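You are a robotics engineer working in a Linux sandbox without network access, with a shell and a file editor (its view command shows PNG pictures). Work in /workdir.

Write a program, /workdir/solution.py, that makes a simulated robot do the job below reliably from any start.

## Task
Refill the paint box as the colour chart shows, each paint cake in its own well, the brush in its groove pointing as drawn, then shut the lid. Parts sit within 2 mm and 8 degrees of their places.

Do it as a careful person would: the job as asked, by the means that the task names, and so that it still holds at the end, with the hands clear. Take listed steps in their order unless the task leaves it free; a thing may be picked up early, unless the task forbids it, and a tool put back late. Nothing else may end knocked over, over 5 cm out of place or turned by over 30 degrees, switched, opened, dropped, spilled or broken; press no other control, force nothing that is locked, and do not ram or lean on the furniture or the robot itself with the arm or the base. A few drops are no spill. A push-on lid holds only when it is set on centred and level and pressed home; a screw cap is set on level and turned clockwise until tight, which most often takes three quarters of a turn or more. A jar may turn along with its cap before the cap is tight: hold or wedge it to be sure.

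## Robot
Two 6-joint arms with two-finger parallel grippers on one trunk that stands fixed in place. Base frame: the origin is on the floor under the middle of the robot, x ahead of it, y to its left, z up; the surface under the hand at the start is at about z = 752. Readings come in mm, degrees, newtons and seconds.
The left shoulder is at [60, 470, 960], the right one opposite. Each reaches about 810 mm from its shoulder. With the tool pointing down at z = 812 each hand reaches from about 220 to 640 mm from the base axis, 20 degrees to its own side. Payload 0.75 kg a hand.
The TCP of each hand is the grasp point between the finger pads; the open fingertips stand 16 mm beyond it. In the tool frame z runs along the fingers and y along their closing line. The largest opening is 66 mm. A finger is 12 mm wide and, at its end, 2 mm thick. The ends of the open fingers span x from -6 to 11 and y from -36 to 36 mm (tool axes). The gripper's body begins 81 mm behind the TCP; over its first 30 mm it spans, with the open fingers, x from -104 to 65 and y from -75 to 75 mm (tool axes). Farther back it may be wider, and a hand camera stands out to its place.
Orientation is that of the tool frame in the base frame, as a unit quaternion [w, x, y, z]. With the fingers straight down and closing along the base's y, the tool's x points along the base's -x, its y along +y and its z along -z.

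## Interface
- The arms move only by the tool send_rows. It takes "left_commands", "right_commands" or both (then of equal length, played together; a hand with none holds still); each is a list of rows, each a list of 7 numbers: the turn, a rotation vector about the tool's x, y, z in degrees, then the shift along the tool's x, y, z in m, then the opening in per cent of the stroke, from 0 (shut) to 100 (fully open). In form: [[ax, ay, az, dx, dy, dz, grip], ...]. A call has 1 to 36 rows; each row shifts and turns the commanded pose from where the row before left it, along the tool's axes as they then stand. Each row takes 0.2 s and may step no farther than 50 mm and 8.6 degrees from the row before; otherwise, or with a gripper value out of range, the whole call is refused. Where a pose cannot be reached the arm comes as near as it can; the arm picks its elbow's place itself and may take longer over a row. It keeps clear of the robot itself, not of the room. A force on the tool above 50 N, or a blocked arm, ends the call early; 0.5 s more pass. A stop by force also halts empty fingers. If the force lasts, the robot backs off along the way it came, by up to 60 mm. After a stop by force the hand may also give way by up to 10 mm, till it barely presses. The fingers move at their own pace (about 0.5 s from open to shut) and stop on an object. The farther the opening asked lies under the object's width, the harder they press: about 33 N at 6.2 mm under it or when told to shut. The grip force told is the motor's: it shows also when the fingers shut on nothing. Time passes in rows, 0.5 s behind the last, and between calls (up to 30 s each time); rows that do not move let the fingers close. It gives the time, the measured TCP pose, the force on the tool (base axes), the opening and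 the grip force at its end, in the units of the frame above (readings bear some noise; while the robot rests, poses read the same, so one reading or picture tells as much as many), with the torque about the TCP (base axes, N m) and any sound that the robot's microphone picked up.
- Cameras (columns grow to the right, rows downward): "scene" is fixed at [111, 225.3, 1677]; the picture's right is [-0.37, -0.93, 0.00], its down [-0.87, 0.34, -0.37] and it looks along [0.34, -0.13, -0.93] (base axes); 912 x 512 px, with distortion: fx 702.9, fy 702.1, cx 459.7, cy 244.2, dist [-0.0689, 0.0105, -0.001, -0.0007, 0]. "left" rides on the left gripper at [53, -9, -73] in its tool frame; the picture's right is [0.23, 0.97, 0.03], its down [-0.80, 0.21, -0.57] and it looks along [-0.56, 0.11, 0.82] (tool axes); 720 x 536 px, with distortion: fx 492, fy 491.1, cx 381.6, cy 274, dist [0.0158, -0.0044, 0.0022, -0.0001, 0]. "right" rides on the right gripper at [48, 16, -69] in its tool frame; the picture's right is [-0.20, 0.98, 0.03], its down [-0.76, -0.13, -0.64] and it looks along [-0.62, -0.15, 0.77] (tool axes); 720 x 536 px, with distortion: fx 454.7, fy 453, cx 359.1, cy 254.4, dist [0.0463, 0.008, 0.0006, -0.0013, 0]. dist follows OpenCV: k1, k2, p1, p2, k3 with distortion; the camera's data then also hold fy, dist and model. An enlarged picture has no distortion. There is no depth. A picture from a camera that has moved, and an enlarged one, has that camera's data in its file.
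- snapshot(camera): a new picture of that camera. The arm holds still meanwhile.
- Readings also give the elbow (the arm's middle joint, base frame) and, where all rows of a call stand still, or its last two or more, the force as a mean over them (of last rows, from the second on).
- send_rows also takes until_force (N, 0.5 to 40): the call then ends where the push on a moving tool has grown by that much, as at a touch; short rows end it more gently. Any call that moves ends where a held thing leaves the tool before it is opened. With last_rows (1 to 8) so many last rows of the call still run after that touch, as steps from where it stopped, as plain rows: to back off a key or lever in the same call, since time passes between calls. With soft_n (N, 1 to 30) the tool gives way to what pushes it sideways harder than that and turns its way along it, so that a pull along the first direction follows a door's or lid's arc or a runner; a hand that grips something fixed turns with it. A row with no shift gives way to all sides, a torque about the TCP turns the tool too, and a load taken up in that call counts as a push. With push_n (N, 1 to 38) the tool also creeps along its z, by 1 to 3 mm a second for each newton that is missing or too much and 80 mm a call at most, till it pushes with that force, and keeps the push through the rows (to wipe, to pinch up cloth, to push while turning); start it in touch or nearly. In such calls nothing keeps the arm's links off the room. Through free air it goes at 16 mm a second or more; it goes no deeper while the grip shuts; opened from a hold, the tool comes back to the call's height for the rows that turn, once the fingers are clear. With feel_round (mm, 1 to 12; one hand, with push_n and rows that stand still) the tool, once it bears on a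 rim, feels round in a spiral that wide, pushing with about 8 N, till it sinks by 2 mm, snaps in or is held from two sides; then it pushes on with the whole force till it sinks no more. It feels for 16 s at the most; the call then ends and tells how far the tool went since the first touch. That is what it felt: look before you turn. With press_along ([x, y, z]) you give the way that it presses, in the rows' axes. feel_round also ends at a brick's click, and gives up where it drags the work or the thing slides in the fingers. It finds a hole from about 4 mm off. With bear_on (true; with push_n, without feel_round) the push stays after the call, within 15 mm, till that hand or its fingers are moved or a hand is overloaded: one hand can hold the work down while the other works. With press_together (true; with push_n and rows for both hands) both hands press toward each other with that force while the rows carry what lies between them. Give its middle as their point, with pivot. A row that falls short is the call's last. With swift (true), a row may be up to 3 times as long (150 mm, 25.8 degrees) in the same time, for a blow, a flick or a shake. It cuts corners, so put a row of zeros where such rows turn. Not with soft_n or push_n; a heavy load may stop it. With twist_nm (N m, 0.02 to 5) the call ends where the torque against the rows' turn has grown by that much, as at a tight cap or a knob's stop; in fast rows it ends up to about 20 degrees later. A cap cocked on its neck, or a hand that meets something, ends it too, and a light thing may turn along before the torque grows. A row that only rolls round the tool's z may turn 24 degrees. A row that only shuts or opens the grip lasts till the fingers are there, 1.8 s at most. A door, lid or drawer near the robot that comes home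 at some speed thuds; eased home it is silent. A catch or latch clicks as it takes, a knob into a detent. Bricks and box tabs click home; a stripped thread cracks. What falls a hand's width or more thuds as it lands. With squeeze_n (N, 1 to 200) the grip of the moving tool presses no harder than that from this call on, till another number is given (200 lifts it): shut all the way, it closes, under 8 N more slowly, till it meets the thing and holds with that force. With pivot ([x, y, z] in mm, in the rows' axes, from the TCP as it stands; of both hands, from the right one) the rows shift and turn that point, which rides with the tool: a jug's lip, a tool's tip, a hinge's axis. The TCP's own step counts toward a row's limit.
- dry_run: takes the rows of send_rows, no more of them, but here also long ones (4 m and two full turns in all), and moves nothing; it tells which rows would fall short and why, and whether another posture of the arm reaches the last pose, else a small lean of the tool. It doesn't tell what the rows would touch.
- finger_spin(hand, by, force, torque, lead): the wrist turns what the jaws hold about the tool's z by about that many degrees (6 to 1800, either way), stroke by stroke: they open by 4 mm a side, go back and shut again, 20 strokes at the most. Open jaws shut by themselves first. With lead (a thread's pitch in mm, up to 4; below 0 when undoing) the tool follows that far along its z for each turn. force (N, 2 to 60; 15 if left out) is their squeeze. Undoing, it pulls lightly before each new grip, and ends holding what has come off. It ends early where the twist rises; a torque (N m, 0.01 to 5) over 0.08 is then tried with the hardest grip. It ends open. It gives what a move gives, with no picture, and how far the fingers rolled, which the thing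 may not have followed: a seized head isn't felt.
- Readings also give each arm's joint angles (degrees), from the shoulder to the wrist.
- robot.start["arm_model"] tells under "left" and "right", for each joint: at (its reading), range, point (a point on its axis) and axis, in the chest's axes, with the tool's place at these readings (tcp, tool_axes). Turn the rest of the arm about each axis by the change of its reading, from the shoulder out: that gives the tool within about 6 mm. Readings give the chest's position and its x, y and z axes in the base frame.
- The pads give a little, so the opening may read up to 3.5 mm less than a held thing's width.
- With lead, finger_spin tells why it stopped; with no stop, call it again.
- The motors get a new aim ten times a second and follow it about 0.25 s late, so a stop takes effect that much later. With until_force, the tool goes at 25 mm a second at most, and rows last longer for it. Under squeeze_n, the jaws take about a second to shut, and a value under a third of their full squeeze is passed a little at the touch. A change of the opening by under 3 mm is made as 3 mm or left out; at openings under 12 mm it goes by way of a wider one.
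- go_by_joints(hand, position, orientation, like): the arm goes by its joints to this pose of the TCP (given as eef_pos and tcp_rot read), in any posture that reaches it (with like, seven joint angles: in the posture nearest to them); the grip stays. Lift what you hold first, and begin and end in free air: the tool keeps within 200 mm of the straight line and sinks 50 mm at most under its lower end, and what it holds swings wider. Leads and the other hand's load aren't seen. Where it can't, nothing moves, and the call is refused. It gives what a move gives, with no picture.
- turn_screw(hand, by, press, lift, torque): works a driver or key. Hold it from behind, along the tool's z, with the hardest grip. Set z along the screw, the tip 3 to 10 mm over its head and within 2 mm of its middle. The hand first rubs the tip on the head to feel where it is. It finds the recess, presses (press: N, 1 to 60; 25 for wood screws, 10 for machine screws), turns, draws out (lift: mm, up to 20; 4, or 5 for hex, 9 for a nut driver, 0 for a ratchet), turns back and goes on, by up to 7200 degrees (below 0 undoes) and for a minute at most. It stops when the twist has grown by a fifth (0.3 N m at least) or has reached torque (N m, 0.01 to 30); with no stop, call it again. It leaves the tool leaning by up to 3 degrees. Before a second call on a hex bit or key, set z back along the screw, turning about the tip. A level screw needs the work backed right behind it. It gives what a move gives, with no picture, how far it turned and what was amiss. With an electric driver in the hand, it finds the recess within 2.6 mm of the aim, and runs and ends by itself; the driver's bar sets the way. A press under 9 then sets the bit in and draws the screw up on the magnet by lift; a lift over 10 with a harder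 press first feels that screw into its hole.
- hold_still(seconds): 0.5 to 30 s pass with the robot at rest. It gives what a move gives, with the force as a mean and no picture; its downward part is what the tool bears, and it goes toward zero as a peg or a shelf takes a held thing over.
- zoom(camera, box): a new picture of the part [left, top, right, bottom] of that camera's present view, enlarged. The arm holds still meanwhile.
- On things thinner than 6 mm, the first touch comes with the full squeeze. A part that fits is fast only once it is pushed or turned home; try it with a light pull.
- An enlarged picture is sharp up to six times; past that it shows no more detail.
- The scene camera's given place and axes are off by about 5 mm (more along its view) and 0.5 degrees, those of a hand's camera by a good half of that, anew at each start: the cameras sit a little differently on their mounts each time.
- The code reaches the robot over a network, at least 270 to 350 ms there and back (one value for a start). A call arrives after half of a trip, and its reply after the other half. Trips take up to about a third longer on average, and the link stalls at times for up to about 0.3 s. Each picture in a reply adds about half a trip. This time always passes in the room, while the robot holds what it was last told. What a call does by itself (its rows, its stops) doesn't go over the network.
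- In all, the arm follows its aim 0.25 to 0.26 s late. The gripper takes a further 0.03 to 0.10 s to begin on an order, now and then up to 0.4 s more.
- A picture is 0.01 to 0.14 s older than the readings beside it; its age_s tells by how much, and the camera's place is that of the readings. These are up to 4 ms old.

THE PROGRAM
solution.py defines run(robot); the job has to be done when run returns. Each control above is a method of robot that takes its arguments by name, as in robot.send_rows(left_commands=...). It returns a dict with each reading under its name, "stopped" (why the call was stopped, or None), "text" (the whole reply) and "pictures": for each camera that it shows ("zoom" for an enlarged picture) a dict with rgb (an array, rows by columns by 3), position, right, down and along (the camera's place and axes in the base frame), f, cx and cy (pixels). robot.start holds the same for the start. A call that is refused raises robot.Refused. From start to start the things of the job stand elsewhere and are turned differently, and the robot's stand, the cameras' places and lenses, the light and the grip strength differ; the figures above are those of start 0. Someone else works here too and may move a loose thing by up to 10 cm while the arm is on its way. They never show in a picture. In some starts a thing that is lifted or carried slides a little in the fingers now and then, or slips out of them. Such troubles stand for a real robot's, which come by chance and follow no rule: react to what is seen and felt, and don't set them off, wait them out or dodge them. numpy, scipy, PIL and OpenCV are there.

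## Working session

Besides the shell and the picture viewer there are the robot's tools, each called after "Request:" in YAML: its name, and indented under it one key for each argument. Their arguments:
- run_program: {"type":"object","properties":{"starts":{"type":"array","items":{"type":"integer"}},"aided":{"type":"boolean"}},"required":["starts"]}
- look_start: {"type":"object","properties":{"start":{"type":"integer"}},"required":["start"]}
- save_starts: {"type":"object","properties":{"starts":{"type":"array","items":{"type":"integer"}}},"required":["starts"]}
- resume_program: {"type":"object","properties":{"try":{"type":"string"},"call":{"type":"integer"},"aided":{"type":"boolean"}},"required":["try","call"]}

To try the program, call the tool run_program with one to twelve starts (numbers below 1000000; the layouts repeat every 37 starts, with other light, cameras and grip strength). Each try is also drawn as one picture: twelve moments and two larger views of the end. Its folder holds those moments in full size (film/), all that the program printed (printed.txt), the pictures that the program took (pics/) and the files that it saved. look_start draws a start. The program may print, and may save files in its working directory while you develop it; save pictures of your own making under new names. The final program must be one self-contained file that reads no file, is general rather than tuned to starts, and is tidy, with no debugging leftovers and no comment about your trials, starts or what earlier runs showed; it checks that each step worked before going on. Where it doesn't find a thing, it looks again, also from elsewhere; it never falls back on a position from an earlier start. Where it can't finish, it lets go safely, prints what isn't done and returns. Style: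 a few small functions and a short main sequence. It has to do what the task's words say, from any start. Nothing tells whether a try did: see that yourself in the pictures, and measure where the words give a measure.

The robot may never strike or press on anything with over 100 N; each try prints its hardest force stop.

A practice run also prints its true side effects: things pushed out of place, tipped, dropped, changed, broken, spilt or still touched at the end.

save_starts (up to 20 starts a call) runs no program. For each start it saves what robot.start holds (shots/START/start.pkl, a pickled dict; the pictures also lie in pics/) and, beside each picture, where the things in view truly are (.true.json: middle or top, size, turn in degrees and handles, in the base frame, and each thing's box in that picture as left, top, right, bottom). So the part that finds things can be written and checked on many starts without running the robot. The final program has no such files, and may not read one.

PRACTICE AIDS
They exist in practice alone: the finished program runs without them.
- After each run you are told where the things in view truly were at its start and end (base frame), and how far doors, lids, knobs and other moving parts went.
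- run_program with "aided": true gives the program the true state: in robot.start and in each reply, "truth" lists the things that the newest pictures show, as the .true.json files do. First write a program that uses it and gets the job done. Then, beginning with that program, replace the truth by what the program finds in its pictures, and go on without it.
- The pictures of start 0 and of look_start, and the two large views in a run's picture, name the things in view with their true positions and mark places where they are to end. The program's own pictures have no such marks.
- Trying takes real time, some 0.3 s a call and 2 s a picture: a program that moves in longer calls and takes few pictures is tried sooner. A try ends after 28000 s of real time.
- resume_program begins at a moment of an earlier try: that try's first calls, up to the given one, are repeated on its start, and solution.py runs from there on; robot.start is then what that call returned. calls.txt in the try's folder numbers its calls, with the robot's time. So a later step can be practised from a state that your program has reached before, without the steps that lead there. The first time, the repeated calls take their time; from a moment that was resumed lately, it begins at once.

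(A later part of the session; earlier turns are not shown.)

```bash
cd /workdir; cat src/see.py
```

```text
from base import *
import warnings
warnings.filterwarnings('ignore', category=RuntimeWarning)

# ---------------------------------------------------------------- the things

# The box, at a well pitch of 20: x runs along the rows, y towards the hinge, z up from the tray.
WELLS = np.array([(20.0 * (column - 2.5), y) for y in (15.9, -15.9) for column in range(6)])
WELL = (13.38, 29.8)
TRAY_HEIGHT = 15.0
SHELL = ((-71.5, -50, -15), (71.5, 42, 3))
HINGE = np.array([0, 41.3, 2.3])
LID = [((-71, 0, -6), (71, 90.4, 2)), ((-13, 87, 0), (13, 91.5, 6))]
STAINS = np.array([(45, 43, 42), (42, 37, 7), (44, 32, 29), (38, 22, 25), (25, 26, 33), (11, 22, 33),
                   (17, 31, 14), (11, 18, 16), (40, 37, 30), (40, 34, 32), (34, 33, 32), (28, 28, 29)]) / 100
WELL_EDGES = edges_of([side for well in WELLS for side in rectangle(*well, *WELL)], 2.5, 2.5)
CAKE, CAKE_ROUNDING = np.array([11.55, 27.0, 7.4]), 1.0
# The brush: x points to its tip. Handle, ferrule and hairs as (from x, to x), with the radius at each end.
BRUSH = [((-40.85, 2.3), (-0.7, 2.65)), ((-0.7, 2.65), (28.2, 1.7)), ((28.2, 1.7), (36.0, 1.4))]
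GROOVE = np.array([-0.8, -37.55])
STEP = 1.5
# The chart: x to the right, y up the sheet, from its middle.
SWATCHES = np.array([(62.2 * (column - 2.5), y) for y in (44.9, -48.0) for column in range(6)])
SWATCH = (37.55, 66.4)
CHART_LEAN, CHART_HEIGHT, DRAWN_BRUSH = rad(60.4), 135.3, -122.5
CHART_EDGES = np.r_[edges_of([side for swatch in SWATCHES for side in rectangle(*swatch, *SWATCH)], 7, 5),
                    edges_of(rectangle(0, -25, 387, 228)[1::2], 6, 12)]
FINGER_OUTLINE = np.array([[(14.97, 17.66, -20), (7.74, 1.96, 16)], [(7.74, -0.08, 16), (-2.1, -0.08, 16)],
                           [(-2.1, -0.08, 16), (-16.73, 3.96, -25)]])


def contrast(image, sigma):
    """How much lighter or darker than its surroundings each pixel is, from -1 to 1; 0 where hidden."""
    return np.nan_to_num(np.clip(4 * ((image + 5) / (smooth(image, sigma) + 5) - 1), -1, 1))


def pattern(places, size, colours, extent, step, angle=0.0):
    """The contrast picture of coloured rectangles on white, within an extent, turned by an angle."""
    half = (abs(turn(Z * angle)[:2, :2]) @ extent / step / 2).astype(int)
    xy = np.dstack(np.meshgrid(*[np.arange(-h, h + 1) * step for h in half])) @ turn(Z * angle)[:2, :2]
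    image = np.ones((*xy.shape[:2], 3), np.float32)
    for place, colour in zip(places, colours):
        image += np.clip((np.array(size) / 2 - abs(xy - place)) / step + 0.5, 0, 1).prod(2)[..., None] * (colour - 1)
    inside = (abs(xy) <= np.array(extent) / 2).all(2)
    image[~inside] = np.nan
    image = contrast(200 * image, 4)
    image[inside] -= image[inside].mean(0)
    return image / abs(image).sum()


def best_match(image, template, step):
    scores = cv2.matchTemplate(image, template, cv2.TM_CCORR)
    _, score, _, place = cv2.minMaxLoc(scores)
    return score, shift(*(place - (np.array(scores.shape[::-1]) - 1) / 2) * step)


def search_chart(picture):
    """The chart's pose in a picture and how well it fits, with no guess to start from."""
    template = pattern(SWATCHES, SWATCH, np.full((12, 3), 0.3), (380, 176), 5)
    matches = []
    for distance, facing in grid(range(420, 800, 28), rad([-108, -90, -72])):
        plane = shift(distance, 160, 885) @ turn(Z * facing) @ turn(X * CHART_LEAN)
        score, place = best_match(contrast(picture.flat(plane, (950, 380), 5), 4), template, 5)
        matches.append((score, plane @ place))
    fits = [picture.fit(pose, CHART_EDGES, (12, 8, 4, 2)) for _, pose in sorted(matches, key=lambda m: -m[0])[:2]]
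    pose = max(fits, key=lambda f: f[1])[0]
    fits += [picture.fit(pose @ shift(x=side * 62.2), CHART_EDGES, (4, 2)) for side in (-1, 1)]
    return max(fits, key=lambda f: f[1] - f[2])


def search_box(scene, picture, around, size, angles):
    """How well the wells' pattern shows near a pose; then the fitted pose and its shares of matched and missed edges."""
    step = 2.5 * scene.scale
    image = contrast(picture.flat(around, size, step), 4)
    score, place, angle = max(((*best_match(image, pattern(WELLS, WELL, scene.well_colours, (130, 72), 2.5, angle), step), angle)
                               for angle in rad(angles)), key=lambda match: match[0])
    edges, freedom = WELL_EDGES * scene.scale, (2, 2, 10, 50, 50, 50)
    pose = picture.fit(around @ place @ turn(Z * angle), edges, (4, 3, 2), freedom)[0]
    alike = [pose @ shift(x * scene.scale) @ turn(Z * flip) for x, flip in grid((0, -20, 20), (0, np.pi))]
    pose = min(alike, key=lambda box: box_mismatch(scene, picture, box))
    return box_mismatch(scene, picture, pose), *picture.fit(pose, edges, (2, 1), freedom)


def well_colours(scene, picture, box):
    """The colour in each well as a share of the tray's white; NaN where hidden."""
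    inside = np.c_[WELLS, np.full(12, -1.5)][:, None] + grid((-3, 0, 3), range(-9, 10, 3), [0])
    walls = picture.colours(box, grid(range(-60, 61, 20), range(-24, 25, 6), [0]) * scene.scale, 0.7)
    return np.median(picture.colours(box, inside * scene.scale), axis=1) / np.nanpercentile(walls, 70, axis=0)


def box_mismatch(scene, picture, box):
    difference = np.sqrt(well_colours(scene, picture, box)) - np.sqrt(scene.well_colours)
    return np.nan_to_num(np.nanmean(norm(difference - 0.6 * difference.mean(1, keepdims=True), axis=1)), nan=1)


def oddness(scene, picture, plane, size, step):
    """How each spot's colour differs from the table round it; a change of shade counts less than one of hue."""
    flat, eye = picture.flat(plane, size, step), (inv(plane) @ picture.pose)[:3, 3]
    for block in [PLATFORM, scene.chart_block(), scene.shell_block(), scene.lid_blocks()[0]]:
        rays = apply(inv(plane), block.corners) - eye
        covered = eye[:2] + rays[:, :2] * eye[2] / np.clip(-rays[:, 2:], 5, eye[2])
        hull = cv2.convexHull((covered / step + np.array(flat.shape[1::-1]) / 2).round().astype(np.int32))
        cv2.polylines(cv2.fillConvexPoly(flat, hull, (np.nan,) * 3), [hull], True, (np.nan,) * 3, 3)
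    filled = np.nan_to_num(np.where(np.isnan(flat), np.nanmedian(flat[::4, ::4], axis=(0, 1)), flat))
    table = np.float32(cv2.medianBlur(filled.astype(np.uint8), int(25 / step) * 2 + 1))
    ratio = np.log((flat + 20) / (table + 20))
    matt = np.maximum((table / picture.arm.white).mean(2, keepdims=True), 0.45) ** -6
    return np.nan_to_num(ratio - 0.5 * ratio.mean(2, keepdims=True)), np.float32(matt * np.isfinite(flat[..., :1]))


def patch(middle, size, angle, half):
    """A filter that takes the mean over a rectangle, given in a frame turned by an angle."""
    xy = np.dstack(np.meshgrid(*[np.arange(-half, half + 1) * STEP] * 2)) @ turn(Z * angle)[:2, :2]
    mask = np.clip((np.array(size) / 2 - abs(xy - middle)) / STEP + 0.5, 0, 1).prod(2)
    return np.float32(mask / mask.sum())


def cake_scores(odd, angle):
    """How much a cake's outline stands out where it does so least."""
    colour = unit(cv2.filter2D(odd, -1, patch((0, 0), (8, 23), angle, 9)))
    borders = [((2.5 * i, 6 * j), (11 * i, 6 * j), (4, 11)) for i in (-1, 1) for j in (-1, 1)]
    borders += [((0, 10 * j), (0, 19.5 * j), (8, 4)) for j in (-1, 1)]
    return np.min([(cv2.filter2D(odd, -1, patch(inner, size, angle, 15) - patch(outer, size, angle, 15)) * colour).sum(2)
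                   for inner, outer, size in borders], axis=0)


def brush_scores(odd, angle):
    """How much a red handle and a golden ferrule stand out."""
    scores = []
    for x, length, hue in ((-21, 36, (0.8, -0.5, -0.3)), (13, 24, (0.45, 0.35, -0.8))):
        tint = odd @ np.float32(hue)
        sides = sum(patch((x, y), (length, 3), angle, 28) for y in (-7, 7)) / 2
        scores.append(cv2.filter2D(np.minimum(tint, 0.5), -1, patch((x, 0), (length, 3), angle, 28)) - cv2.filter2D(abs(tint), -1, sides))
    return np.minimum(*scores) + 0.3 * sum(scores)


def spot(scene, pictures, plane, size, scorer, angles, count, radius=np.inf):
    """The places on a plane that look most like a thing, as (score, pose), the best first."""
    step = STEP * scene.scale
    odds, weights = map(np.array, zip(*[oddness(scene, picture, plane, size, step) for picture in pictures]))
    odd = (odds * weights).sum(0) / (weights.sum(0) + 1e-6)
    scores = np.array([scorer(odd, angle) for angle in angles])
    unrest = np.where(weights.sum(0)[..., 0] > 0, np.minimum(norm(odd, axis=2), 0.12), 0.12)
    best, places = scores.max(0) * (cv2.blur(1 - unrest / 0.12, (29, 29), borderType=cv2.BORDER_CONSTANT) / 0.55), []
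    offsets = np.dstack(np.meshgrid(*[(np.arange(n) - (n - 1) / 2) * step for n in best.shape[::-1]]))
    best[norm(offsets, axis=2) > radius] = -1
    for _ in range(count):
        _, score, _, (x, y) = cv2.minMaxLoc(best)
        places.append((score, plane @ shift(*offsets[y, x]) @ turn(Z * angles[scores[:, y, x].argmax()])))
        cv2.circle(best, (x, y), 9, -1, -1)
    return places


def tone(colour):
    """A colour, as a share of white, on a scale where like distances look alike."""
    logs = np.log(colour + 0.12)
    return logs - 0.7 * logs.mean(-1, keepdims=True)


class Cake:
    """A paint cake: x across it, y along it, z up. Its pose is None while its place is unknown."""

    angles, scores = rad(range(0, 180, 12)), staticmethod(cake_scores)
    ways_round, play = (0, 180), np.array([0.4, 0.6, 1.1])

    def __init__(self, scene, well):
        self.name, self.well, self.colour = f"paint cake {well + 1}", well, 1.1 * scene.palette[well]
        self.size = CAKE * scene.scale
        self.grips = [(0, self.size[1]), (90, self.size[0])]
        self.seat = shift(*WELLS[well] * scene.scale, self.size[2] / 2)
        self.pose, self.last_seen, self.done = None, None, False

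    def edges(self, eye):
        """The edges of the rounded block that show from an eye in its own frame."""
        half, rows = self.size / 2 - CAKE_ROUNDING, []
        for axis, i, j in itertools.product(range(3), (-1, 1), (-1, 1)):
            outward, way = np.roll([0, i, j], axis), np.eye(3)[axis]
            faces = (eye * outward > half).sum()
            if faces:
                bulge = outward if faces == 2 else np.cross(way, eye - half * outward)
                middle = half * outward + unit(bulge) * np.sign(bulge @ outward) * CAKE_ROUNDING
                rows.append(edges_of([(middle - half * way, middle + half * way)], 1.0 * faces, 0.7))
        return np.vstack(rows)

    def mismatch(self, picture, pose):
        top = grid((-0.2, 0, 0.2), np.linspace(-0.3, 0.3, 7), [0.5]) * self.size
        colour = np.nanmedian(picture.colours(pose, top), axis=0) / picture.arm.white
        return np.nan_to_num(norm(tone(colour) - tone(self.colour)), nan=1)


class Brush:
    """The brush: x points to its tip."""

    name, angles, scores = "the brush", rad(range(0, 360, 5)), staticmethod(brush_scores)
    ways_round, play = (0,), np.array([0.4, 0.6, 1.1])

    def __init__(self, scene, direction):
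        self.scale, self.size = scene.scale, np.array([81, 5.3, 5.3]) * scene.scale
        self.grips = [(0, self.size[1]), (180, self.size[1])]
        self.seat = shift(*GROOVE * scene.scale, self.size[2] / 2) @ turn(Z * direction)
        self.pose, self.last_seen, self.done = None, None, False

    def edges(self, eye):
        side = unit(np.cross(X, eye))
        front = np.cross(side, X)
        flanks = [[X * x + sign * radius * side for x, radius in piece] for piece in BRUSH[:2] for sign in (-1, 1)]
        rings = [[X * x + radius * (0.93 * front + sign * 0.5 * side) for sign in (-1, 1)] for x, radius in BRUSH[1]]
        return np.r_[edges_of(flanks, 1.5, 2), edges_of(rings, 0.3, 0)] * self.scale

    def mismatch(self, picture, pose):
        return 0.0


def outline(part, picture, pose):
    return part.edges((inv(pose) @ picture.pose)[:3, 3])


def stands_out(part, picture, pose):
    """How much a part's colour differs from that of most of its surroundings."""
    inside = np.nanmedian(picture.colours(pose, grid((-0.3, -0.2, -0.1), (-0.1, 0, 0.1), [0.5]) * part.size), axis=0)
    around = picture.colours(pose, edges_of(rectangle(0, 0, *part.size[:2] + 10), 3, 0)[:, :3])
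    return np.nanpercentile(norm(np.log((around + 20) / (inside + 20)), axis=1), 25)


def fit_part(part, picture, pose, span, depth=1.0):
    """A part that lies level within a span of a pose: its fitted pose and its shares of matched and missed edges."""
    steps, turns = np.arange(-span, span + 0.1, 0.8), np.linspace(-4, 4, 5) / part.size.max()
    pose = picture.slide(pose, outline(part, picture, pose)[::2], grid([0], [0], turns, steps, steps, [0]))
    freedom = (0.01, 0.01, 5, 5, 5, depth)
    return picture.fit(pose, outline(part, picture, pose), (1.3, 1.0, 0.8, 0.6), freedom, signed=False, tolerance=1.0)


def search_part(scene, part, picture, near):
    """The best fit of a part of this kind within a few centimetres of a pose."""
    window = (part.size.max() + 90,) * 2
    places = spot(scene, [picture], levelled(near), window, part.scores, part.angles, 2, 25)
    return max((fit_part(part, picture, pose, 11) for pose in [near] + [pose for _, pose in places]), key=lambda fit: fit[1])


def calibrate_mount(arm, pictures):
    """Place the hand camera by the outline of the open fingers against the pictures' mean."""
    sides = []
    for side in (1, -1):
        outline = (FINGER_OUTLINE + Y * pictures[0].width / 2) * [1, side, 1]
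        sides += list(outline[:, ::side])
    mean = copy.copy(pictures[0])
    mean.rgb, mean.hidden, mean.cache = np.mean([p.rgb for p in pictures], 0), 0 * mean.hidden, {}
    tool, matched, _ = mean.fit(mean.tool, edges_of(sides, 1.2, 1.2), (8, 6, 4, 2, 1, 0.6), (0.3, 0.3, 0.3, 4, 4, 4))
    if matched > 0.7:
        arm.mount = inv(tool) @ mean.pose
    for picture in pictures:
        picture.hide_fingers()
    return matched


def read_chart(scene, sightings):
    """Take each camera's white and the twelve colours from the chart; returns the angle at which the brush is drawn."""
    swatches = np.c_[SWATCHES, np.zeros(12)][:, None] + grid((-10, 0, 10), range(-12, 25, 6), [0])
    ends = np.array([grid(np.arange(40, 101, 10) * side, [DRAWN_BRUSH], [0]) for side in (-1, 1)])
    whites, colours, redness = {arm: [] for arm in scene.arms}, [], []
    for _, picture, view, _ in sightings:
        chart = picture.pose @ view
        white = np.nanmedian(picture.colours(chart, grid(np.arange(-2, 3) * 62.2, (-60, -40, 30, 60), [0])), axis=0)
        whites[picture.arm].append(white)
        colours.append(np.median(picture.colours(chart, swatches), axis=1) / white)
        redness.append(tone(picture.colours(chart, ends) / white) @ (1, -1, 0))
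    for arm in scene.arms:
        arm.white = np.nanmedian(whites[arm], axis=0)
    scene.palette = np.nanmedian(colours, axis=0)
    left, right = (np.array(redness) > 0.6).sum((0, 2))
    if np.isnan(scene.palette).any() or left == right:
        raise Trouble("the colour chart could not be read")
    note("brush drawn", left, right)
    return np.pi if right > left else 0.0


class Scene:
    """What is known about the table and the things on it."""

    def __init__(self, robot):
        self.arms = [Arm(robot, "left"), Arm(robot, "right")]
        self.chart = self.box = self.table = None
        self.scale, self.lid = 1.0, rad(122)
        self.busy = self.palette = None
        self.parts = []
        self.well_colours = STAINS.copy()

    def loose(self):
        return [part for part in self.parts if part.pose is not None and not part.done]

    def chart_block(self):
        return Block(self.chart, (-214, -158, -20), (214, 154, 3))

    def shell_block(self):
        return Block(self.box, *np.array(SHELL) * self.scale)

    def lid_frame(self, angle):
        """y runs from the hinge to the lid's free edge, z out of its inner face."""
        return self.box @ shift(*HINGE * self.scale) @ turn(X * (np.pi - angle))

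    def lid_blocks(self):
        return [Block(self.lid_frame(self.lid), *np.array(limits) * self.scale) for limits in LID]

    def calibrate(self, sightings):
        """Fit the joint offsets, the poses of chart and box and the box's scale to all sightings of them."""
        corners = {"chart": grid((-150, 150), (-60, 60), [0]), "box": grid((-60, 60), (-40, 40), [0])}
        chart, box = levelled(self.chart), np.eye(4) if self.box is None else levelled(self.box)
        spread = np.r_[rad([1.5, 1.5, 1.5, 3, 3, 3] * 2), [0.3, 60, 60, 60] * 2, rad(0.2), 0.05]

        def misses(x):
            self.arms[0].offset, self.arms[1].offset = x[:6], x[6:12]
            self.chart = chart @ motion(np.r_[0, 0, x[12:16]]) @ turn(X * (CHART_LEAN + x[20]))
            poses, sizes = {"chart": self.chart, "box": box @ motion(np.r_[0, 0, x[16:20]])}, {"chart": 1, "box": 1 + x[21]}
            self.box, self.scale = None if self.box is None else poses["box"], sizes["box"]
            return np.concatenate([(apply(picture.pose, apply(view, corners[kind]) * sizes[kind])
                                    - apply(poses[kind], corners[kind] * sizes[kind])).ravel() * matched
                                   for kind, picture, view, matched in sightings])

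        start = np.r_[self.arms[0].offset, self.arms[1].offset, np.zeros(10)]
        return np.median(abs(misses(robust_fit(misses, start, spread, (5, 3, 2, 1, 0.5, 0.5, 0.4, 0.4)))))
```

```bash
cd /workdir; cat src/plan.py src/look.py
```

```text
from see import *

# ---------------------------------------------------------------- planning

DOWN = turn(Y * np.pi)
TILTS = rad([-40, -32, -22, -11, 0, 11, 22, 32])
BODY = np.r_[grid((-20, 0, 20), range(-75, 76, 10), (-74, -90)), grid((40, 52, 65), range(-32, 33, 16), (-68, -80, -94)),
             grid(range(-115, -20, 12), (-25, 0, 25), (-84, -107, -130)),
             [(36 * np.cos(a), 36 * np.sin(a), z) for a, z in grid(rad(range(0, 360, 45)), range(-240, -100, 30))]]


@functools.cache
def hand_points(opening):
    fingers = [a + (b - a) * part for side in (1, -1) for a, b in itertools.pairwise(finger_sections(opening, side))
               for part in (0, 0.12, 0.25, 0.5, 0.75, 1)]
    return np.vstack(fingers + [BODY])


def tall_things(scene):
    """The robot's own platform, the chart with all that stands behind it, and the lid."""
    blocks = [PLATFORM]
    if scene.chart is not None:
        blocks += [scene.chart_block(), Block(levelled(scene.chart), (-900, -10, -200), (900, 500, -25))]
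    return blocks if scene.box is None else blocks + scene.lid_blocks()


def strain(arm, pose):
    """How far a pose stretches the arm (mm from shoulder to wrist); infinite if a joint cannot take it."""
    q = np.degrees(arm.solve(pose) - arm.offset)
    possible = (q > [-150, -95, 19, -100, 12, -166]).all() and (q < [150, 66, 168, 100, 120, 166]).all()
    stretch = norm(arm.reach(pose))
    return stretch if possible and stretch < 603 else np.inf


def travel(scene, arm, goal, speed=1.0):
    """Go to a pose over the top of whatever is in the way, with the other arm out of it."""
    for other in scene.arms:
        if other is not arm and scene.busy is other:
            park(scene, other)
    scene.busy = arm
    start, blocks, points = arm.pose, tall_things(scene), np.r_[hand_points(arm.opening), arm.load]
    if scene.table is not None:
        blocks.append(Block(np.eye(4), (0, -2000, 0), (2000, 2000, scene.table + 20)))
    wanted = min(22, *[clearance(blocks, apply(pose, points)) - 1 for pose in (shift(z=10) @ start, shift(z=10) @ goal)])
    for height in np.arange(min(start[2, 3], goal[2, 3]), 1150, 12):
        over = [raised(arm, pose, max(0, height - pose[2, 3])) for pose in (start, goal)]
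        way = (arm.forward(arm.between(*over, part)) for part in np.linspace(0, 1, 25))
        if all(clearance(blocks, apply(pose, points)) >= wanted for pose in way):
            break
    arm.move(*over, goal, speed=speed)


def raised(arm, pose, height):
    """The pose so much higher, drawn towards the shoulder if the arm would be too short for it."""
    pose = shift(z=height) @ pose
    reach = arm.reach(pose)
    excess = max(0, norm(reach) - max(595, norm(reach - Z * height)))
    return shift(*-1.1 * excess * unit(reach[:2])) @ pose


def park(scene, arm):
    travel(scene, arm, shift(300, 470 * arm.sign, 1020) @ DOWN)
    scene.busy = None


def viewpoint(scene, arm, target, distance, earlier, yaws=range(0, 360, 30), slant=33):
    """A pose that shows the target clear of the fingers and is unlike the earlier ones; None if there is none."""
    sight = unit([16, 0, 16] - arm.mount[:3, 3])
    focus = shift(*-(arm.mount[:3, 3] + sight * distance))
    blocks, points, options = tall_things(scene), np.r_[hand_points(OPEN), arm.load], []
    for yaw, tip, lean in rad(grid(yaws, (-35, -20, -5, 10), (-25, 0, 25))):
        pose = shift(*target) @ turn(Z * yaw) @ turn(X * lean) @ turn(-Y * tip) @ DOWN @ focus
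        if strain(arm, pose) < 590 and (pose[:3, :3] @ sight)[2] < -np.cos(rad(slant)):
            novelty = min([norm(pose[:3, :3] - other[:3, :3]) for other in earlier], default=0)
            options.append((min(novelty, 1) - 0.1 * norm(arm.solve(pose) - arm.joints), pose))
    for _, pose in sorted(options, key=lambda option: -option[0]):
        line = np.linspace((pose @ arm.mount)[:3, 3], target, 60)
        if clearance(blocks, apply(pose, points)) > 30 and clearance(blocks, line) > 12:
            return pose
    return None


Way = collections.namedtuple("Way", "cost arm pose hold span")


def standing(tilt):
    """The tool's pose when its fingertips stand on the origin, tilted about their closing line."""
    return shift(z=4.9 * abs(np.sin(tilt)) + 0.4) @ turn(Y * tilt) @ DOWN @ shift(*-FINGERTIP)


def awkwardness(arm, tool, opening, tall, low):
    """A cost for coming down on a pose near the end of the arm's reach or close to other things."""
    stretch = max(strain(arm, tool @ turn(Z * rad(roll))) for roll in (-7, 7))
    if stretch == np.inf:
        return np.inf
    points = apply(tool, np.r_[hand_points(round(opening)), np.linspace(arm.mount[:3, 3], FINGERTIP, 12)])
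    room = min(clearance(tall, points + grid([0], [0], (0, 15, 30, 50, 80))[:, None]), clearance(low, points) + 3)
    return np.inf if room < 2.5 else (max(0, stretch - 570) / 15) ** 2 + (max(0, 11 - room) / 3) ** 2


def ways_to_hold(scene, part, pose, leans=(0,), skews=(0,)):
    """The best way of each kind (arm, span, tilt) to hold a part at a pose.

    A way has the part's pose, turned or leant as the fingers would have it, and the tool's pose relative to that.
    """
    tall, low, ways = tall_things(scene), [], {}
    if pose[2, 3] < scene.box[2, 3]:
        low = [scene.shell_block()] + [Block(other.pose, -other.size / 2, other.size / 2) for other in scene.loose()
                                       if other is not part and norm(other.pose[:3, 3] - pose[:3, 3]) < 80]
    for arm, (yaw, span), tilt in itertools.product(scene.arms, part.grips, TILTS):
        hold = turn(Z * rad(yaw)) @ shift(z=-part.size[2] / 2) @ standing(tilt)
        cost = 0 if low or span < 20 else 3 * np.sin(tilt - rad(28)) ** 2
        best = Way(np.inf, arm, pose, hold, span)
        for lean, skew, flip in itertools.product(leans, skews if span < 20 else (0,), part.ways_round):
            posed = pose @ turn(Z * rad(flip + skew)) @ turn(apply(turn(Z * rad(yaw)), X) * rad(lean))
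            total = cost + (tilt / rad(30)) ** 2 + (lean / 7) ** 2 + (skew / 12) ** 2
            if total < best.cost:
                total += awkwardness(arm, posed @ hold, span + 14, tall, low)
                best = Way(total, arm, posed, hold, span) if total < best.cost else best
        ways[arm, yaw, tilt] = best
    return ways


def cheapest(takes, puts):
    return min(((takes[kind].cost + puts[kind].cost, takes[kind], puts[kind]) for kind in takes), key=lambda pair: pair[0])


def free_spots(scene, part):
    """Places on the table where a part can be put down, those that both arms reach best first."""
    ground = shift(z=scene.table + part.size[2] / 2 - scene.chart[2, 3]) @ levelled(scene.chart)
    spots = apply(ground, grid(range(-280, 331, 15), range(-265, -124, 15), [0]))
    blocks = [scene.shell_block()] + [Block(other.pose, -other.size / 2, other.size / 2) for other in scene.loose() if other is not part]
    room = np.min([block.distances(spots + Z * height) - margin for things, height, margin in
                   ((blocks, 0, 18), (tall_things(scene), 80, 40)) for block in things], axis=0)
    spots = spots[room > part.size.max() / 2]
    spots, chosen = spots[np.argsort(np.max([norm(spots - arm.shoulder, axis=1) for arm in scene.arms], axis=0))], []
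    for spot in spots:
        if all(norm(spot - other) > 40 for other in chosen):
            chosen.append(spot)
    return chosen


def plan_carry(scene, part):
    """(cost, way to take, way to put, whether into the box): straight there, or to a spot from which that is easier."""
    takes = ways_to_hold(scene, part, part.pose, skews=(0, -14, 14, -28, 28))
    puts = ways_to_hold(scene, part, scene.box @ part.seat, leans=(0, -4, 4, -8, 8))
    plans = [(*cheapest(takes, puts), True)]
    for index, spot in enumerate(free_spots(scene, part)):
        if min(plan[0] for plan in plans) < 3 + 0.5 * index:
            break
        for yaw in range(0, 360 // len(part.ways_round), 30):
            between = ways_to_hold(scene, part, shift(*spot) @ turn(Z * rad(yaw)))
            cost, take, put = cheapest(takes, between)
            plans.append((2 + 0.5 * cost + cheapest(between, puts)[0], take, put, False))
    return min(plans, key=lambda plan: plan[0])


def astride_lid(scene, angle, bearing):
    """The tool's pose, turned as given in the box's frame, and the opening that put the lid's edge loosely between the fingers."""
    section = np.r_[grid([0], np.arange(90.4, 0, -1), (-6, 1)), [(0, 91, 5)]] * scene.scale
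    frame = scene.box @ bearing
    points = apply(inv(frame) @ scene.lid_frame(angle), section)
    level = points[[0, -1], 2].min() - 8
    low, high = np.percentile(points[points[:, 2] > level - 2, 1], (0, 100))
    return frame @ shift(0, (low + high) / 2, level), min(high - low + 4, OPEN)


def plan_sweep(scene):
    """An arm, and the poses and openings with which it can guide the lid down."""
    options, others = [], tall_things(scene)[:-len(LID)]
    for along, lean in itertools.product((0, -25, 25, -50, 50), (0, 15, 30, 42, -15)):
        bearing = shift(along) @ turn(X * rad(lean))
        angles = np.linspace(scene.lid, rad(24 - min(lean, 0)), 30)
        frames, openings = zip(*[astride_lid(scene, angle, bearing) for angle in angles])
        for arm, flip, tilt in itertools.product(scene.arms, (0, np.pi), TILTS):
            poses = [frame @ turn(Z * flip) @ standing(tilt) for frame in frames]
            cost = (along / 40) ** 2 + ((lean - 5) / 25) ** 2 + (tilt / rad(30)) ** 2
            if cost < min([option[0] for option in options], default=np.inf):
                cost += max(awkwardness(arm, poses[i], openings[i] + 20, others, []) for i in (0, 10, 20, 29))
                options.append((cost, arm, poses, list(openings)))
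    return min(options, key=lambda option: option[0])


def plan_press(scene):
    """An arm and the pose in which its fingertips stand on the shut lid, by the catch."""
    top, others = scene.lid_frame(0) @ shift(*np.array([0, 82, -5.7]) * scene.scale), tall_things(scene)[:-len(LID)]
    options = []
    for arm, yaw, tilt in itertools.product(scene.arms, rad(range(0, 360, 15)), TILTS):
        pose = shift(*top[:3, 3]) @ turn(Z * yaw) @ standing(tilt)
        options.append(((tilt / rad(20)) ** 2 + awkwardness(arm, pose, 0, others, []), arm, pose))
    return min(options, key=lambda option: option[0])
from plan import *

# ---------------------------------------------------------------- looking round

# Safe places to look for the chart from: x, y, z, then how far the hand is turned and tipped forward (degrees).
LOOKOUTS = {"left": [(260, 400, 1020, -25, 15), (280, 200, 1040, -25, 12), (260, 90, 1030, 15, 14),
                     (250, 520, 1000, -45, 22), (250, 280, 1080, 5, 5), (260, 0, 1020, -10, 18)],
            "right": [(290, -220, 1000, 35, 22), (290, 30, 1030, 40, 16), (250, -60, 1050, 15, 12),
                      (330, 0, 1040, 65, 22), (250, -350, 1000, 45, 25), (250, 50, 1020, 0, 18)]}


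def find_chart(scene, arm):
    """Look for the chart until this arm has seen it well."""
    pictures, fits = [], []
    for x, y, z, yaw, tip in LOOKOUTS[arm.side]:
        travel(scene, arm, shift(x, y, z) @ turn(Z * rad(yaw)) @ turn(-Y * rad(tip)) @ DOWN)
        pictures.append(arm.look())
        fits.append(search_chart(pictures[-1]))
        chart, matched, missed = max(fits, key=lambda fit: fit[1] - 2 * fit[2])
        if len(fits) >= 3 and matched - 2 * missed > 0.45:
            break
    if matched - missed < 0.25:
        raise Trouble("the colour chart was not found")
    if scene.chart is None:
        scene.chart = chart
    calibrate_mount(arm, pictures)
    return pictures


def chart_sightings(scene, pictures, search):
    sightings = []
    for picture in pictures:
        fits = [picture.fit(scene.chart, CHART_EDGES, (14, 8, 4, 2))] + ([search_chart(picture)] if search else [])
        pose, matched, missed = max(fits, key=lambda fit: fit[1] - fit[2])
        if matched > 0.25 and missed < 0.3 * matched:
            sightings.append(("chart", picture, inv(picture.pose) @ pose, matched))
    return sightings


def scan(scene, arm, spots):
    """Pictures of spots on the table, given along the chart's foot and away from the robot."""
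    pictures = []
    for spot in spots:
        target = apply(levelled(scene.chart), (*spot, -CHART_HEIGHT))
        way = scene.chart[:3, 3] + 150 * X - target
        yaws = np.degrees(np.arctan2(way[1], way[0])) + np.array([-30, 0, 30])
        pose = viewpoint(scene, arm, target, 370, [p.tool for p in scene.pictures + pictures if p.arm is arm], yaws)
        if pose is not None:
            travel(scene, arm, pose)
            pictures.append(arm.look())
    return pictures


def survey(scene):
    """Find chart and box, and calibrate both arms on them."""
    left, right = scene.arms
    scene.busy = right
    scene.pictures = find_chart(scene, left) + find_chart(scene, right)
    scene.calibrate(chart_sightings(scene, scene.pictures, True))
    scene.pictures += scan(scene, right, [(140, -120), (140, -250), (320, -120), (320, -250)])
    scene.pictures += scan(scene, left, [(-260, -130), (-260, -250), (-60, -130), (140, -120), (140, -250), (-60, -240)])
    for arm in scene.arms:
        calibrate_mount(arm, [p for p in scene.pictures if p.arm is arm])
    sightings = chart_sightings(scene, scene.pictures, True)
    scene.calibrate(sightings)
    brush_direction = read_chart(scene, sightings)
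    scene.table = scene.chart[2, 3] - CHART_HEIGHT
    anywhere = shift(420, 170, scene.table + TRAY_HEIGHT)
    fits = [search_box(scene, picture, anywhere, (560, 700), range(0, 360, 10)) for picture in scene.pictures]
    _, scene.box, _, _ = max(fits, key=lambda fit: fit[2] - fit[0])
    earlier = []
    for distance in (280, 240, 200, 180):
        pose = viewpoint(scene, left, scene.box[:3, 3], distance, earlier)
        if pose is not None:
            travel(scene, left, pose)
            earlier.append(pose)
            scene.pictures.append(left.look())
    sightings = chart_sightings(scene, scene.pictures, False)
    for picture in scene.pictures:
        _, pose, matched, missed = search_box(scene, picture, levelled(scene.box), (230, 170), [0])
        if matched > 0.4 and missed < 0.7 * matched:
            sightings.append(("box", picture, inv(picture.pose) @ pose, matched))
    residual = scene.calibrate(sightings)
    note("survey", residual, scene.scale)
    scene.table = scene.box[2, 3] - TRAY_HEIGHT * scene.scale
    scene.parts = [Cake(scene, well) for well in range(12)] + [Brush(scene, brush_direction)]


def nearest_arm(scene, point):
    return min(scene.arms, key=lambda arm: norm(arm.shoulder - point) - 120 * (arm is scene.busy))


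def follow_box(scene, picture):
    """Bring the box's pose up to date; returns whether the picture shows it."""
    box, matched, missed = picture.fit(scene.box, WELL_EDGES * scene.scale, (4, 2, 1, 0.6), (1, 1, 5, 20, 20, 20))
    mismatch = box_mismatch(scene, picture, box)
    note("  box", error_of(inv(scene.box) @ box), matched, missed, mismatch)
    if matched < 0.2 or missed > 0.7 * matched or mismatch > 0.2:
        mismatch, box, matched, missed = search_box(scene, picture, levelled(scene.box), (400, 360), range(-40, 41, 8))
        note("  BOX SEARCH", error_of(inv(scene.box) @ box), matched, missed, mismatch)
        if matched < 0.3 or missed > 0.7 * matched or mismatch > 0.2:
            return False
    scene.box = box
    return True


def find_box(scene, arm):
    earlier = []
    for distance in (260, 340, 340, 400):
        pose = viewpoint(scene, arm, scene.box[:3, 3], distance, earlier, slant=40)
        if pose is not None:
            travel(scene, arm, pose)
            earlier.append(pose)
            if follow_box(scene, arm.look()):
                return
    raise Trouble("the paint box was not found")


def close_up(scene, place, pictures):
    """A picture of a place from near and above: one of these if there is one, else a new one, which joins them."""
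    for picture in pictures[::-1]:
        sight = picture.pose[:3, 3] - place[:3, 3]
        in_view = np.isfinite(picture.colours(place, grid((-25, 0, 25), (-25, 0, 25), [0]))).all()
        line = place[:3, 3] + np.linspace(0, sight, 40)
        if in_view and norm(sight) < 300 and unit(sight)[2] > 0.9 and clearance(scene.lid_blocks(), line) > 15:
            return picture
    for slant, arm in itertools.product((14, 28, 45), [nearest_arm(scene, place[:3, 3])] + scene.arms):
        pose = viewpoint(scene, arm, place[:3, 3], 230, [], slant=slant)
        if pose is not None:
            travel(scene, arm, pose)
            pictures.append(arm.look())
            return pictures[-1]
    return None


def find_parts(scene, parts, pictures):
    """Find parts of one kind on the table and tell by their colours which is which."""
    kind, found = parts[0], []
    known = [Block(other.pose, -other.size / 2, other.size / 2) for other in scene.loose()]
    plane = shift(z=scene.table + kind.size[2] / 2 - scene.chart[2, 3]) @ levelled(scene.chart) @ shift(30, -180)
    places = spot(scene, pictures, plane, (1000, 330), kind.scores, kind.angles, 25)
    places = [place for score, place in places if score > 0.05 and clearance(known, place[:3, 3]) > 10]
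    for place in places[:len(parts) + 6]:
        if len(found) < len(parts) and all(norm((place - pose)[:3, 3]) > 10 for pose, _ in found):
            picture = close_up(scene, place, pictures)
            if picture is not None:
                pose, matched, _ = search_part(scene, kind, picture, place)
                note("candidate", pose[:3, 3], matched, stands_out(kind, picture, pose))
                if matched > 0.45 and stands_out(kind, picture, pose) > 0.1 and all(norm((pose - other)[:3, 3]) > 10 for other, _ in found):
                    found.append((pose, [part.mismatch(picture, pose) ** 2 for part in parts]))
    if found:
        for row, column in zip(*linear_sum_assignment([costs for _, costs in found])):
            parts[column].pose = found[row][0]
            note("found", parts[column].name, found[row][0][:3, 3], found[row][1][column])


def search(scene, parts):
    """Look for parts of one kind: round where they were last, then all over the table."""
    ground = inv(levelled(scene.chart))
    near = [apply(ground, part.last_seen)[:2] for part in parts if part.last_seen is not None]
    for spots in ([np.clip(spot + (side, 0), (-300, -250), (330, -130)) for spot in near for side in (-50, 50)],
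                  grid((330, 190, 50, -90, -230), (-120, -250))):
        missing, pictures = [part for part in parts if part.pose is None], []
        for spot in spots if missing else []:
            place = apply(levelled(scene.chart), (*spot, 0))
            pictures += scan(scene, nearest_arm(scene, place), [spot])
        if pictures:
            find_parts(scene, missing, pictures)
```

```bash
cd /workdir; cat src/job.py dev/run.py dev/dbg.py dev/rec.py dev/h.py dev/crop.py
```

```text
from look import *

# ---------------------------------------------------------------- handling

HOVER = 110
SQUEEZE = 15
DROP = 1.6


class Lost(Trouble):
    """A part is not where it was thought to be."""


def settle(arm, goal, frame, play):
    """Move to a pose, and again while a frame that rides with the tool is off by more than the play."""
    for _ in range(7):
        arm.move(goal, speed=0.4)
        miss = error_of(inv(goal @ frame) @ arm.pose @ frame)
        note("   settle", miss)
        if (abs(miss[:3]) < play).all():
            return


def track(scene, part, picture, span, depth):
    """Bring a lying part's pose up to date."""
    part.pose[2, 3] = scene.table + picture.arm.floor + part.size[2] / 2
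    pose, matched, missed = search_part(scene, part, picture, part.pose) if span > 11 else fit_part(part, picture, part.pose, span, depth)
    pose = min((pose @ turn(Z * rad(flip)) for flip in part.ways_round), key=lambda other: norm(other - part.pose))
    note("  track", error_of(inv(part.pose) @ pose)[[0, 1, 2, 5]], matched, missed, part.mismatch(picture, pose), stands_out(part, picture, pose))
    show("track", picture, (pose, outline(part, picture, pose)))
    if matched < 0.35 or not stands_out(part, picture, pose) > 0.06:
        raise Lost(f"{part.name} is not where it was")
    part.pose = pose


def take(scene, part, way):
    """Pick a part up with the fingertips down on the table; returns its pose in the tool's frame."""
    arm, grasp = way.arm, inv(part.pose) @ way.pose @ way.hold
    arm.opening = np.ptp(Block(inv(grasp), -part.size / 2, part.size / 2).corners[:, 1]) + 14 if way.span > 8 else 24
    travel(scene, arm, raised(arm, part.pose @ grasp, HOVER))
    track(scene, part, arm.look(), 25, 1)
    for _ in range(3):
        arm.move(raised(arm, part.pose @ grasp, 15), speed=0.6)
        track(scene, part, arm.look(), 5, 0.3)
        touched = arm.touch(part.pose @ grasp)
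        felt = (arm.pose @ inv(grasp))[2, 3] - part.size[2] / 2 - scene.table
        note("  felt", touched, felt, arm.floor, error_of(inv(part.pose) @ arm.pose @ inv(grasp)))
        if touched and felt < arm.floor + 3.5:
            break
    else:
        raise Lost(f"the fingers did not get down beside {part.name}")
    arm.floor = felt
    picture = arm.look()
    track(scene, part, picture, 3, 0.1)
    held = shift(*(inv(picture.tool) @ part.pose - inv(way.hold))[:3, 3] * [1, 0, 1]) @ inv(way.hold)
    arm.grip(0, squeeze_n=SQUEEZE)
    note("  shut", arm.width, way.span, error_of(way.hold @ held)[:3])
    if abs(arm.width - way.span) > 2:
        raise Lost(f"{part.name} was not gripped")
    arm.load = Block(held, -part.size / 2, part.size / 2).corners
    arm.move(raised(arm, arm.pose, 40), speed=0.5)
    return in_hand(part, arm.look(), held)


def in_hand(part, picture, held):
    """Where a part sits between the fingers."""
    picture = copy.copy(picture)
    picture.hide_fingers()
    frame = shift(*held[:3, 3])
    relative = inv(frame) @ held
    edges = outline(part, picture, picture.tool @ held)
    edges = np.c_[apply(relative, edges[:, :3]), apply(relative, edges[:, 3:])]
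    slid = picture.slide(picture.tool @ frame, edges, grid([0], [0], [0], np.arange(-6, 6.1, 0.4), [0], [0]))
    pose, matched, missed = picture.fit(slid, edges, (1.0, 0.8, 0.6), (0.3, 0.3, 1, 1, 0.5, 0.1), signed=False, tolerance=1.0)
    new = inv(picture.tool) @ pose @ relative
    note("  held", error_of(inv(picture.tool @ frame) @ pose), matched, missed, picture.width)
    show("held", picture, (pose, edges), (picture.tool @ frame, edges[::3]))
    return new


def insert(scene, part, way, held):
    """Hold a part just over its place until the camera shows it there, and let go."""
    arm, seat = way.arm, inv(scene.box) @ way.pose
    seat = shift(z=DROP - Block(seat, -part.size / 2, part.size / 2).corners[:, 2].min()) @ seat
    upright = held @ inv(turn(rotation_of(seat)))
    travel(scene, arm, raised(arm, scene.box @ seat @ inv(held), HOVER))
    for attempt in range(10):
        picture, before = arm.look(), scene.box
        if not follow_box(scene, picture) or norm((scene.box - before)[:3, 3]) > 12:
            raise Trouble("the paint box has moved")
        in_hand(part, picture, held)
        miss = error_of(inv(scene.box @ shift(*seat[:3, 3])) @ picture.tool @ upright)
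        note("  miss", miss)
        if (abs(miss[[0, 1, 2, 5]]) < np.r_[part.play, 1.2] * 1.05 ** attempt).all():
            break
        if attempt:
            settle(arm, scene.box @ seat @ inv(held), upright, 0.85 * part.play)
        else:
            arm.move(raised(arm, scene.box @ seat @ inv(held), 9), speed=0.6)
    else:
        raise Trouble(f"{part.name} could not be lined up")
    arm.grip(max(arm.width + 5, 12.5))
    arm.load = np.zeros((0, 3))
    part.done = True
    if isinstance(part, Cake):
        scene.well_colours[part.well] = 0.9 * part.colour
    arm.move(raised(arm, arm.pose, 35), speed=0.5)
    show("after", arm.look())


def put_down(scene, part, way, held):
    arm, goal = way.arm, shift(z=way.arm.floor) @ way.pose @ inv(held)
    travel(scene, arm, raised(arm, goal, 30))
    arm.touch(goal)
    part.pose = levelled(arm.pose @ held)
    arm.grip(arm.width + 12)
    arm.load = np.zeros((0, 3))
    arm.move(raised(arm, arm.pose, 30), speed=0.6)


def carry(scene, part):
    cost, taking, putting, home = plan_carry(scene, part)
    note("CARRY", part.name, cost, taking.arm.side, taking.span, np.degrees(np.arcsin((taking.pose @ taking.hold)[2, 0])), home)
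    if cost == np.inf:
        raise Trouble(f"{part.name} cannot be reached")
    part.last_seen = part.pose[:3, 3].copy()
    held = take(scene, part, taking)
    (insert if home else put_down)(scene, part, putting, held)


def shut_lid(scene):
    find_box(scene, nearest_arm(scene, scene.box[:3, 3]))
    cost, arm, poses, openings = plan_sweep(scene)
    note("SWEEP", cost)
    if cost == np.inf:
        raise Trouble("the lid cannot be reached")
    arm.opening = min(openings[0] + 20, OPEN)
    travel(scene, arm, raised(arm, poses[0], 45))
    arm.move(poses[0], speed=0.4)
    arm.drive([arm.solve(pose) for pose in poses], openings)
    away = (poses[-1] - poses[0])[:3, 3] * [1, 1, 0]
    arm.move(shift(*8 * unit(away) + 25 * Z) @ arm.pose, speed=0.2)
    scene.lid = 0.0
    cost, arm, pose = plan_press(scene)
    note("PRESS", cost)
    arm.opening = 0
    travel(scene, arm, raised(arm, pose, 30))
    for force in (10, 20, 30, 38):
        arm.touch(pose, force)
        note("  pressed", force, arm.reply.get("heard"), (arm.pose - pose)[:3, 3])
        if "click" in str(arm.reply.get("heard")):
            break
    arm.move(raised(arm, arm.pose, 60), speed=0.5)
import sys,os,pickle,time,traceback,copy,glob
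import rec,dbg,job,numpy as np
from job import *
N=['white','yellow','scarlet','crimson','bright blue','dark blue','light green','dark green','ochre','light brown','dark brown','black']
NAMES=[n+' paint cake' for n in N]+['pocket paintbrush']
def begin(robot):
    R=rec.Rec(robot);dbg.R=R;dbg.LOG=open('log.txt','w');return R
def save(sc,tag):
    keep=[(a.robot,a.reply) for a in sc.arms];P=getattr(sc,'pictures',[]);sc.pictures=[];rb=getattr(sc,'robot',None);sc.robot=None
    for a in sc.arms: a.robot=a.reply=None
    pickle.dump(sc,open(f'scene_{tag}.pkl','wb'));sc.pictures=P;sc.robot=rb
    for a,(r,q) in zip(sc.arms,keep): a.robot,a.reply=r,q
    dbg.note('SAVED',tag)
def load(R,f):
    sc=pickle.load(open('/workdir/runs/'+f,'rb'));sc.robot=R
    for a in sc.arms:
        a.robot=R
        if a.side+'_joint angles' in R.start: a.read(R.start)
        else: a.read(R.hold_still(seconds=0.5))
    return sc
def truth(R):
    return {t['name']:t for t in R.last.get('truth',[])}
def seated(R,sc,i):
    T=truth(R);b=T.get('watercolour paint box');c=T.get(NAMES[i])
    if not(b and c): return 'unseen'
    B=shift(*b['centre'][:2],b['foot_top_z'][0])@turn(Z*rad(b['yaw']-180))@shift(y=3.2*sc.scale)
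    return dbg.fmt(apply(inv(B),c['centre'])-[*sc.parts[i].seat[:2,3],0])+' yaw %d tilt %d box %s %d'%((c['yaw']-b['yaw']+90)%180-90,c['tilt'],b['centre'],b['yaw'])
def start_no(): return int(os.getcwd().split('start')[-1])
def oblique(sc):
    arm=nearest_arm(sc,sc.box[:3,3]);arm.opening=66;earlier=[]
    for d in (170,170,170,170):
        pose=viewpoint(sc,arm,sc.box[:3,3],d,earlier,slant=50)
        if pose is not None: travel(sc,arm,pose);earlier.append(pose);p=arm.look();follow_box(sc,p);show('check',p)
import numpy as np,cv2,os
LOG=None;R=None;SHOW=True
def fmt(a):
    if isinstance(a,(float,np.floating)): return '%.2f'%a
    if isinstance(a,np.ndarray): return '['+' '.join('%.2f'%x for x in a.ravel())+']'
    return str(a)
def note(*a):
    t=('%d '%R.n if R else '')+' '.join(fmt(x) for x in a)
    if LOG: LOG.write(t+'\n');LOG.flush()
    else: print(t)
def show(tag,p,*items):
    if not SHOW or R is None: return
    im=np.ascontiguousarray(p.rgb[...,::-1]);im=cv2.resize(im,None,fx=2,fy=2,interpolation=cv2.INTER_CUBIC)
    for (pose,E),c in zip(items,[(0,255,0),(255,0,255),(0,255,255)]):
        V=np.linalg.inv(p.pose)@pose
        for u in p.pixels(E[:,:3]@V[:3,:3].T+V[:3,3]):
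            if abs(u).max()<5000: cv2.circle(im,tuple((((u+.5)*2-.5)*16).astype(int).tolist()),16,c,-1,cv2.LINE_AA,4)
    os.makedirs('dbg',exist_ok=True);cv2.imwrite('dbg/%04d_%s.jpg'%(R.n,tag),im,[1,88])
import pickle,glob,os,cv2,numpy as np,time
np.set_printoptions(precision=2,suppress=True,linewidth=220,floatmode='fixed')
def strip(r):
    r=dict(r);r['pictures']={k:{a:b for a,b in p.items() if a!='rgb'} for k,p in r.get('pictures',{}).items()};return r
class Rec:
    def __init__(s,robot):
        s._r=robot;s.start=robot.start;s.Refused=robot.Refused;s.f=open('rec.pkl','wb');s.n=0;pickle.dump(('start',{},strip(s.start)),s.f)
    def __getattr__(s,name):
        def call(**kw):
            try: r=getattr(s._r,name)(**kw)
            except s.Refused as e:
                pickle.dump((name,kw,str(e)),s.f);s.f.flush();raise
            s.n+=1;s.last=r;pickle.dump((name,kw,strip(r)),s.f);s.f.flush();return r
        return call
def records(d):
    out=[];f=open(d+'/rec.pkl','rb')
    while True:
        try: out.append(pickle.load(f))
        except EOFError: return out
class End(BaseException): pass
class Replay:
    class Refused(Exception): pass
    def __init__(s,d):
        s.d=d;s.R=records(d);s.i=0;s.n=0
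        s.files=sorted([f for f in glob.glob(d+'/pics/*.png') if not os.path.basename(f).startswith('000_')],key=lambda f:int(os.path.basename(f).split('_')[0]));s.k=0
        s.start=s.lastmove=s.R[0][2]
        for c,p in s.start['pictures'].items(): p['rgb']=cv2.imread(f'{d}/pics/000_{c}.png')[...,::-1].copy()
    def __getattr__(s,name):
        def call(**kw):
            while True:
                s.i+=1
                if s.i>=len(s.R): raise End('end')
                n,k,r=s.R[s.i];pic=n in('snapshot','zoom')
                if pic==(name in('snapshot','zoom')): break
                if pic: s.i-=1;return s.lastmove
            if not pic and not isinstance(r,str): s.lastmove=r
            if isinstance(r,str): raise s.Refused(r)
            s.n+=1;r=dict(r);r['pictures']={c:dict(p) for c,p in r['pictures'].items()}
            for c,p in r['pictures'].items(): s.file=s.files[s.k];p['rgb']=cv2.imread(s.file)[...,::-1].copy();s.k+=1
            s.last=r;return r
        return call
def layout(s):
    import json
    T={}
    for c in ['scene','left','right']:
        for t in json.load(open(f'/workdir/shots/{s%37}/pics/000_{c}.true.json'))['things']: T[t['name']]=t
    return T
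def changes(d,tol=2):
    last={}
    for i,(n,k,r) in enumerate(records(d)):
        if isinstance(r,str): continue
        if 'left_eef_pos' in r: mv=r
        for t in r.get('truth',[]):
            o=last.get(t['name']);last[t['name']]=(i,t)
            if o and (np.abs(np.subtract(o[1]['centre'],t['centre'])).max()>=tol): print(o[0],'->',i,t['name'],o[1]['centre'],t['centre'],t.get('yaw'),t.get('tilt'),'L',np.round(mv['left_eef_pos']),'R',np.round(mv['right_eef_pos']),mv['clock'])
import sys;sys.path[:0]=['/workdir/src','/workdir/dev','/workdir']
import rec,job,see,base,dbg,pickle,glob,time,os
from job import *
from mont import mont
def bgr(im): return np.ascontiguousarray(np.clip(np.nan_to_num(im),0,255).astype(np.uint8)[...,::-1])
def draw(im,p,pose,E,c=(0,255,0),k=1,o=(0,0)):
    for u in p.pixels(apply(inv(p.pose)@pose,E[:,:3])):
        if abs(u).max()<5000: cv2.circle(im,tuple((((u-o+.5)*k-.5)*16).astype(int).tolist()),12,c,-1,cv2.LINE_AA,4)
    return im
N=['white','yellow','scarlet','crimson','bright blue','dark blue','light green','dark green','ochre','light brown','dark brown','black']
def truescene(s):
    class R: start=pickle.load(open(f'/workdir/shots/{s}/start.pkl','rb'))
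    sc=Scene(R);t=rec.layout(s);b=t['watercolour paint box'];c=t['colour chart']
    sc.scale=b['size'][0]/142;sc.table=b['foot_top_z'][0];sc.palette=np.ones((12,3))
    sc.box=shift(*b['centre'][:2],sc.table+13*sc.scale)@turn(Z*rad(b['yaw']-180))@shift(y=3.2*sc.scale)
    sc.chart=shift(*c['centre'][:2],sc.table+135.3)@turn(Z*rad(c['yaw']))@turn(X*CHART_LEAN)
    sc.parts=[Cake(sc,i) for i in range(12)]+[Brush(sc,np.pi)]
    for p,n in zip(sc.parts,[n+' paint cake' for n in N]+['pocket paintbrush']):
        if n in t: p.pose=shift(*t[n]['centre'][:2],sc.table+p.size[2]/2)@turn(Z*rad(t[n]['yaw']))
    return sc
import sys,cv2,glob,os;sys.path.insert(0,'/workdir')
from mont import mont
# crop.py out cols width x0 y0 x1 y1 files
a=sys.argv;x0,y0,x1,y1=map(int,a[4:8]);ims=[]
for f in a[8:]:
    im=cv2.imread(f);k=im.shape[1]//720;im=cv2.resize(im[y0*k:y1*k,x0*k:x1*k],(int(a[3]),int(a[3])*(y1-y0)//(x1-x0)),interpolation=cv2.INTER_AREA)
    cv2.putText(im,os.path.basename(f)[:-4],(3,14),0,.5,(0,255,255));ims.append(im)
mont(ims,a[1],int(a[2]),int(a[3]))
```

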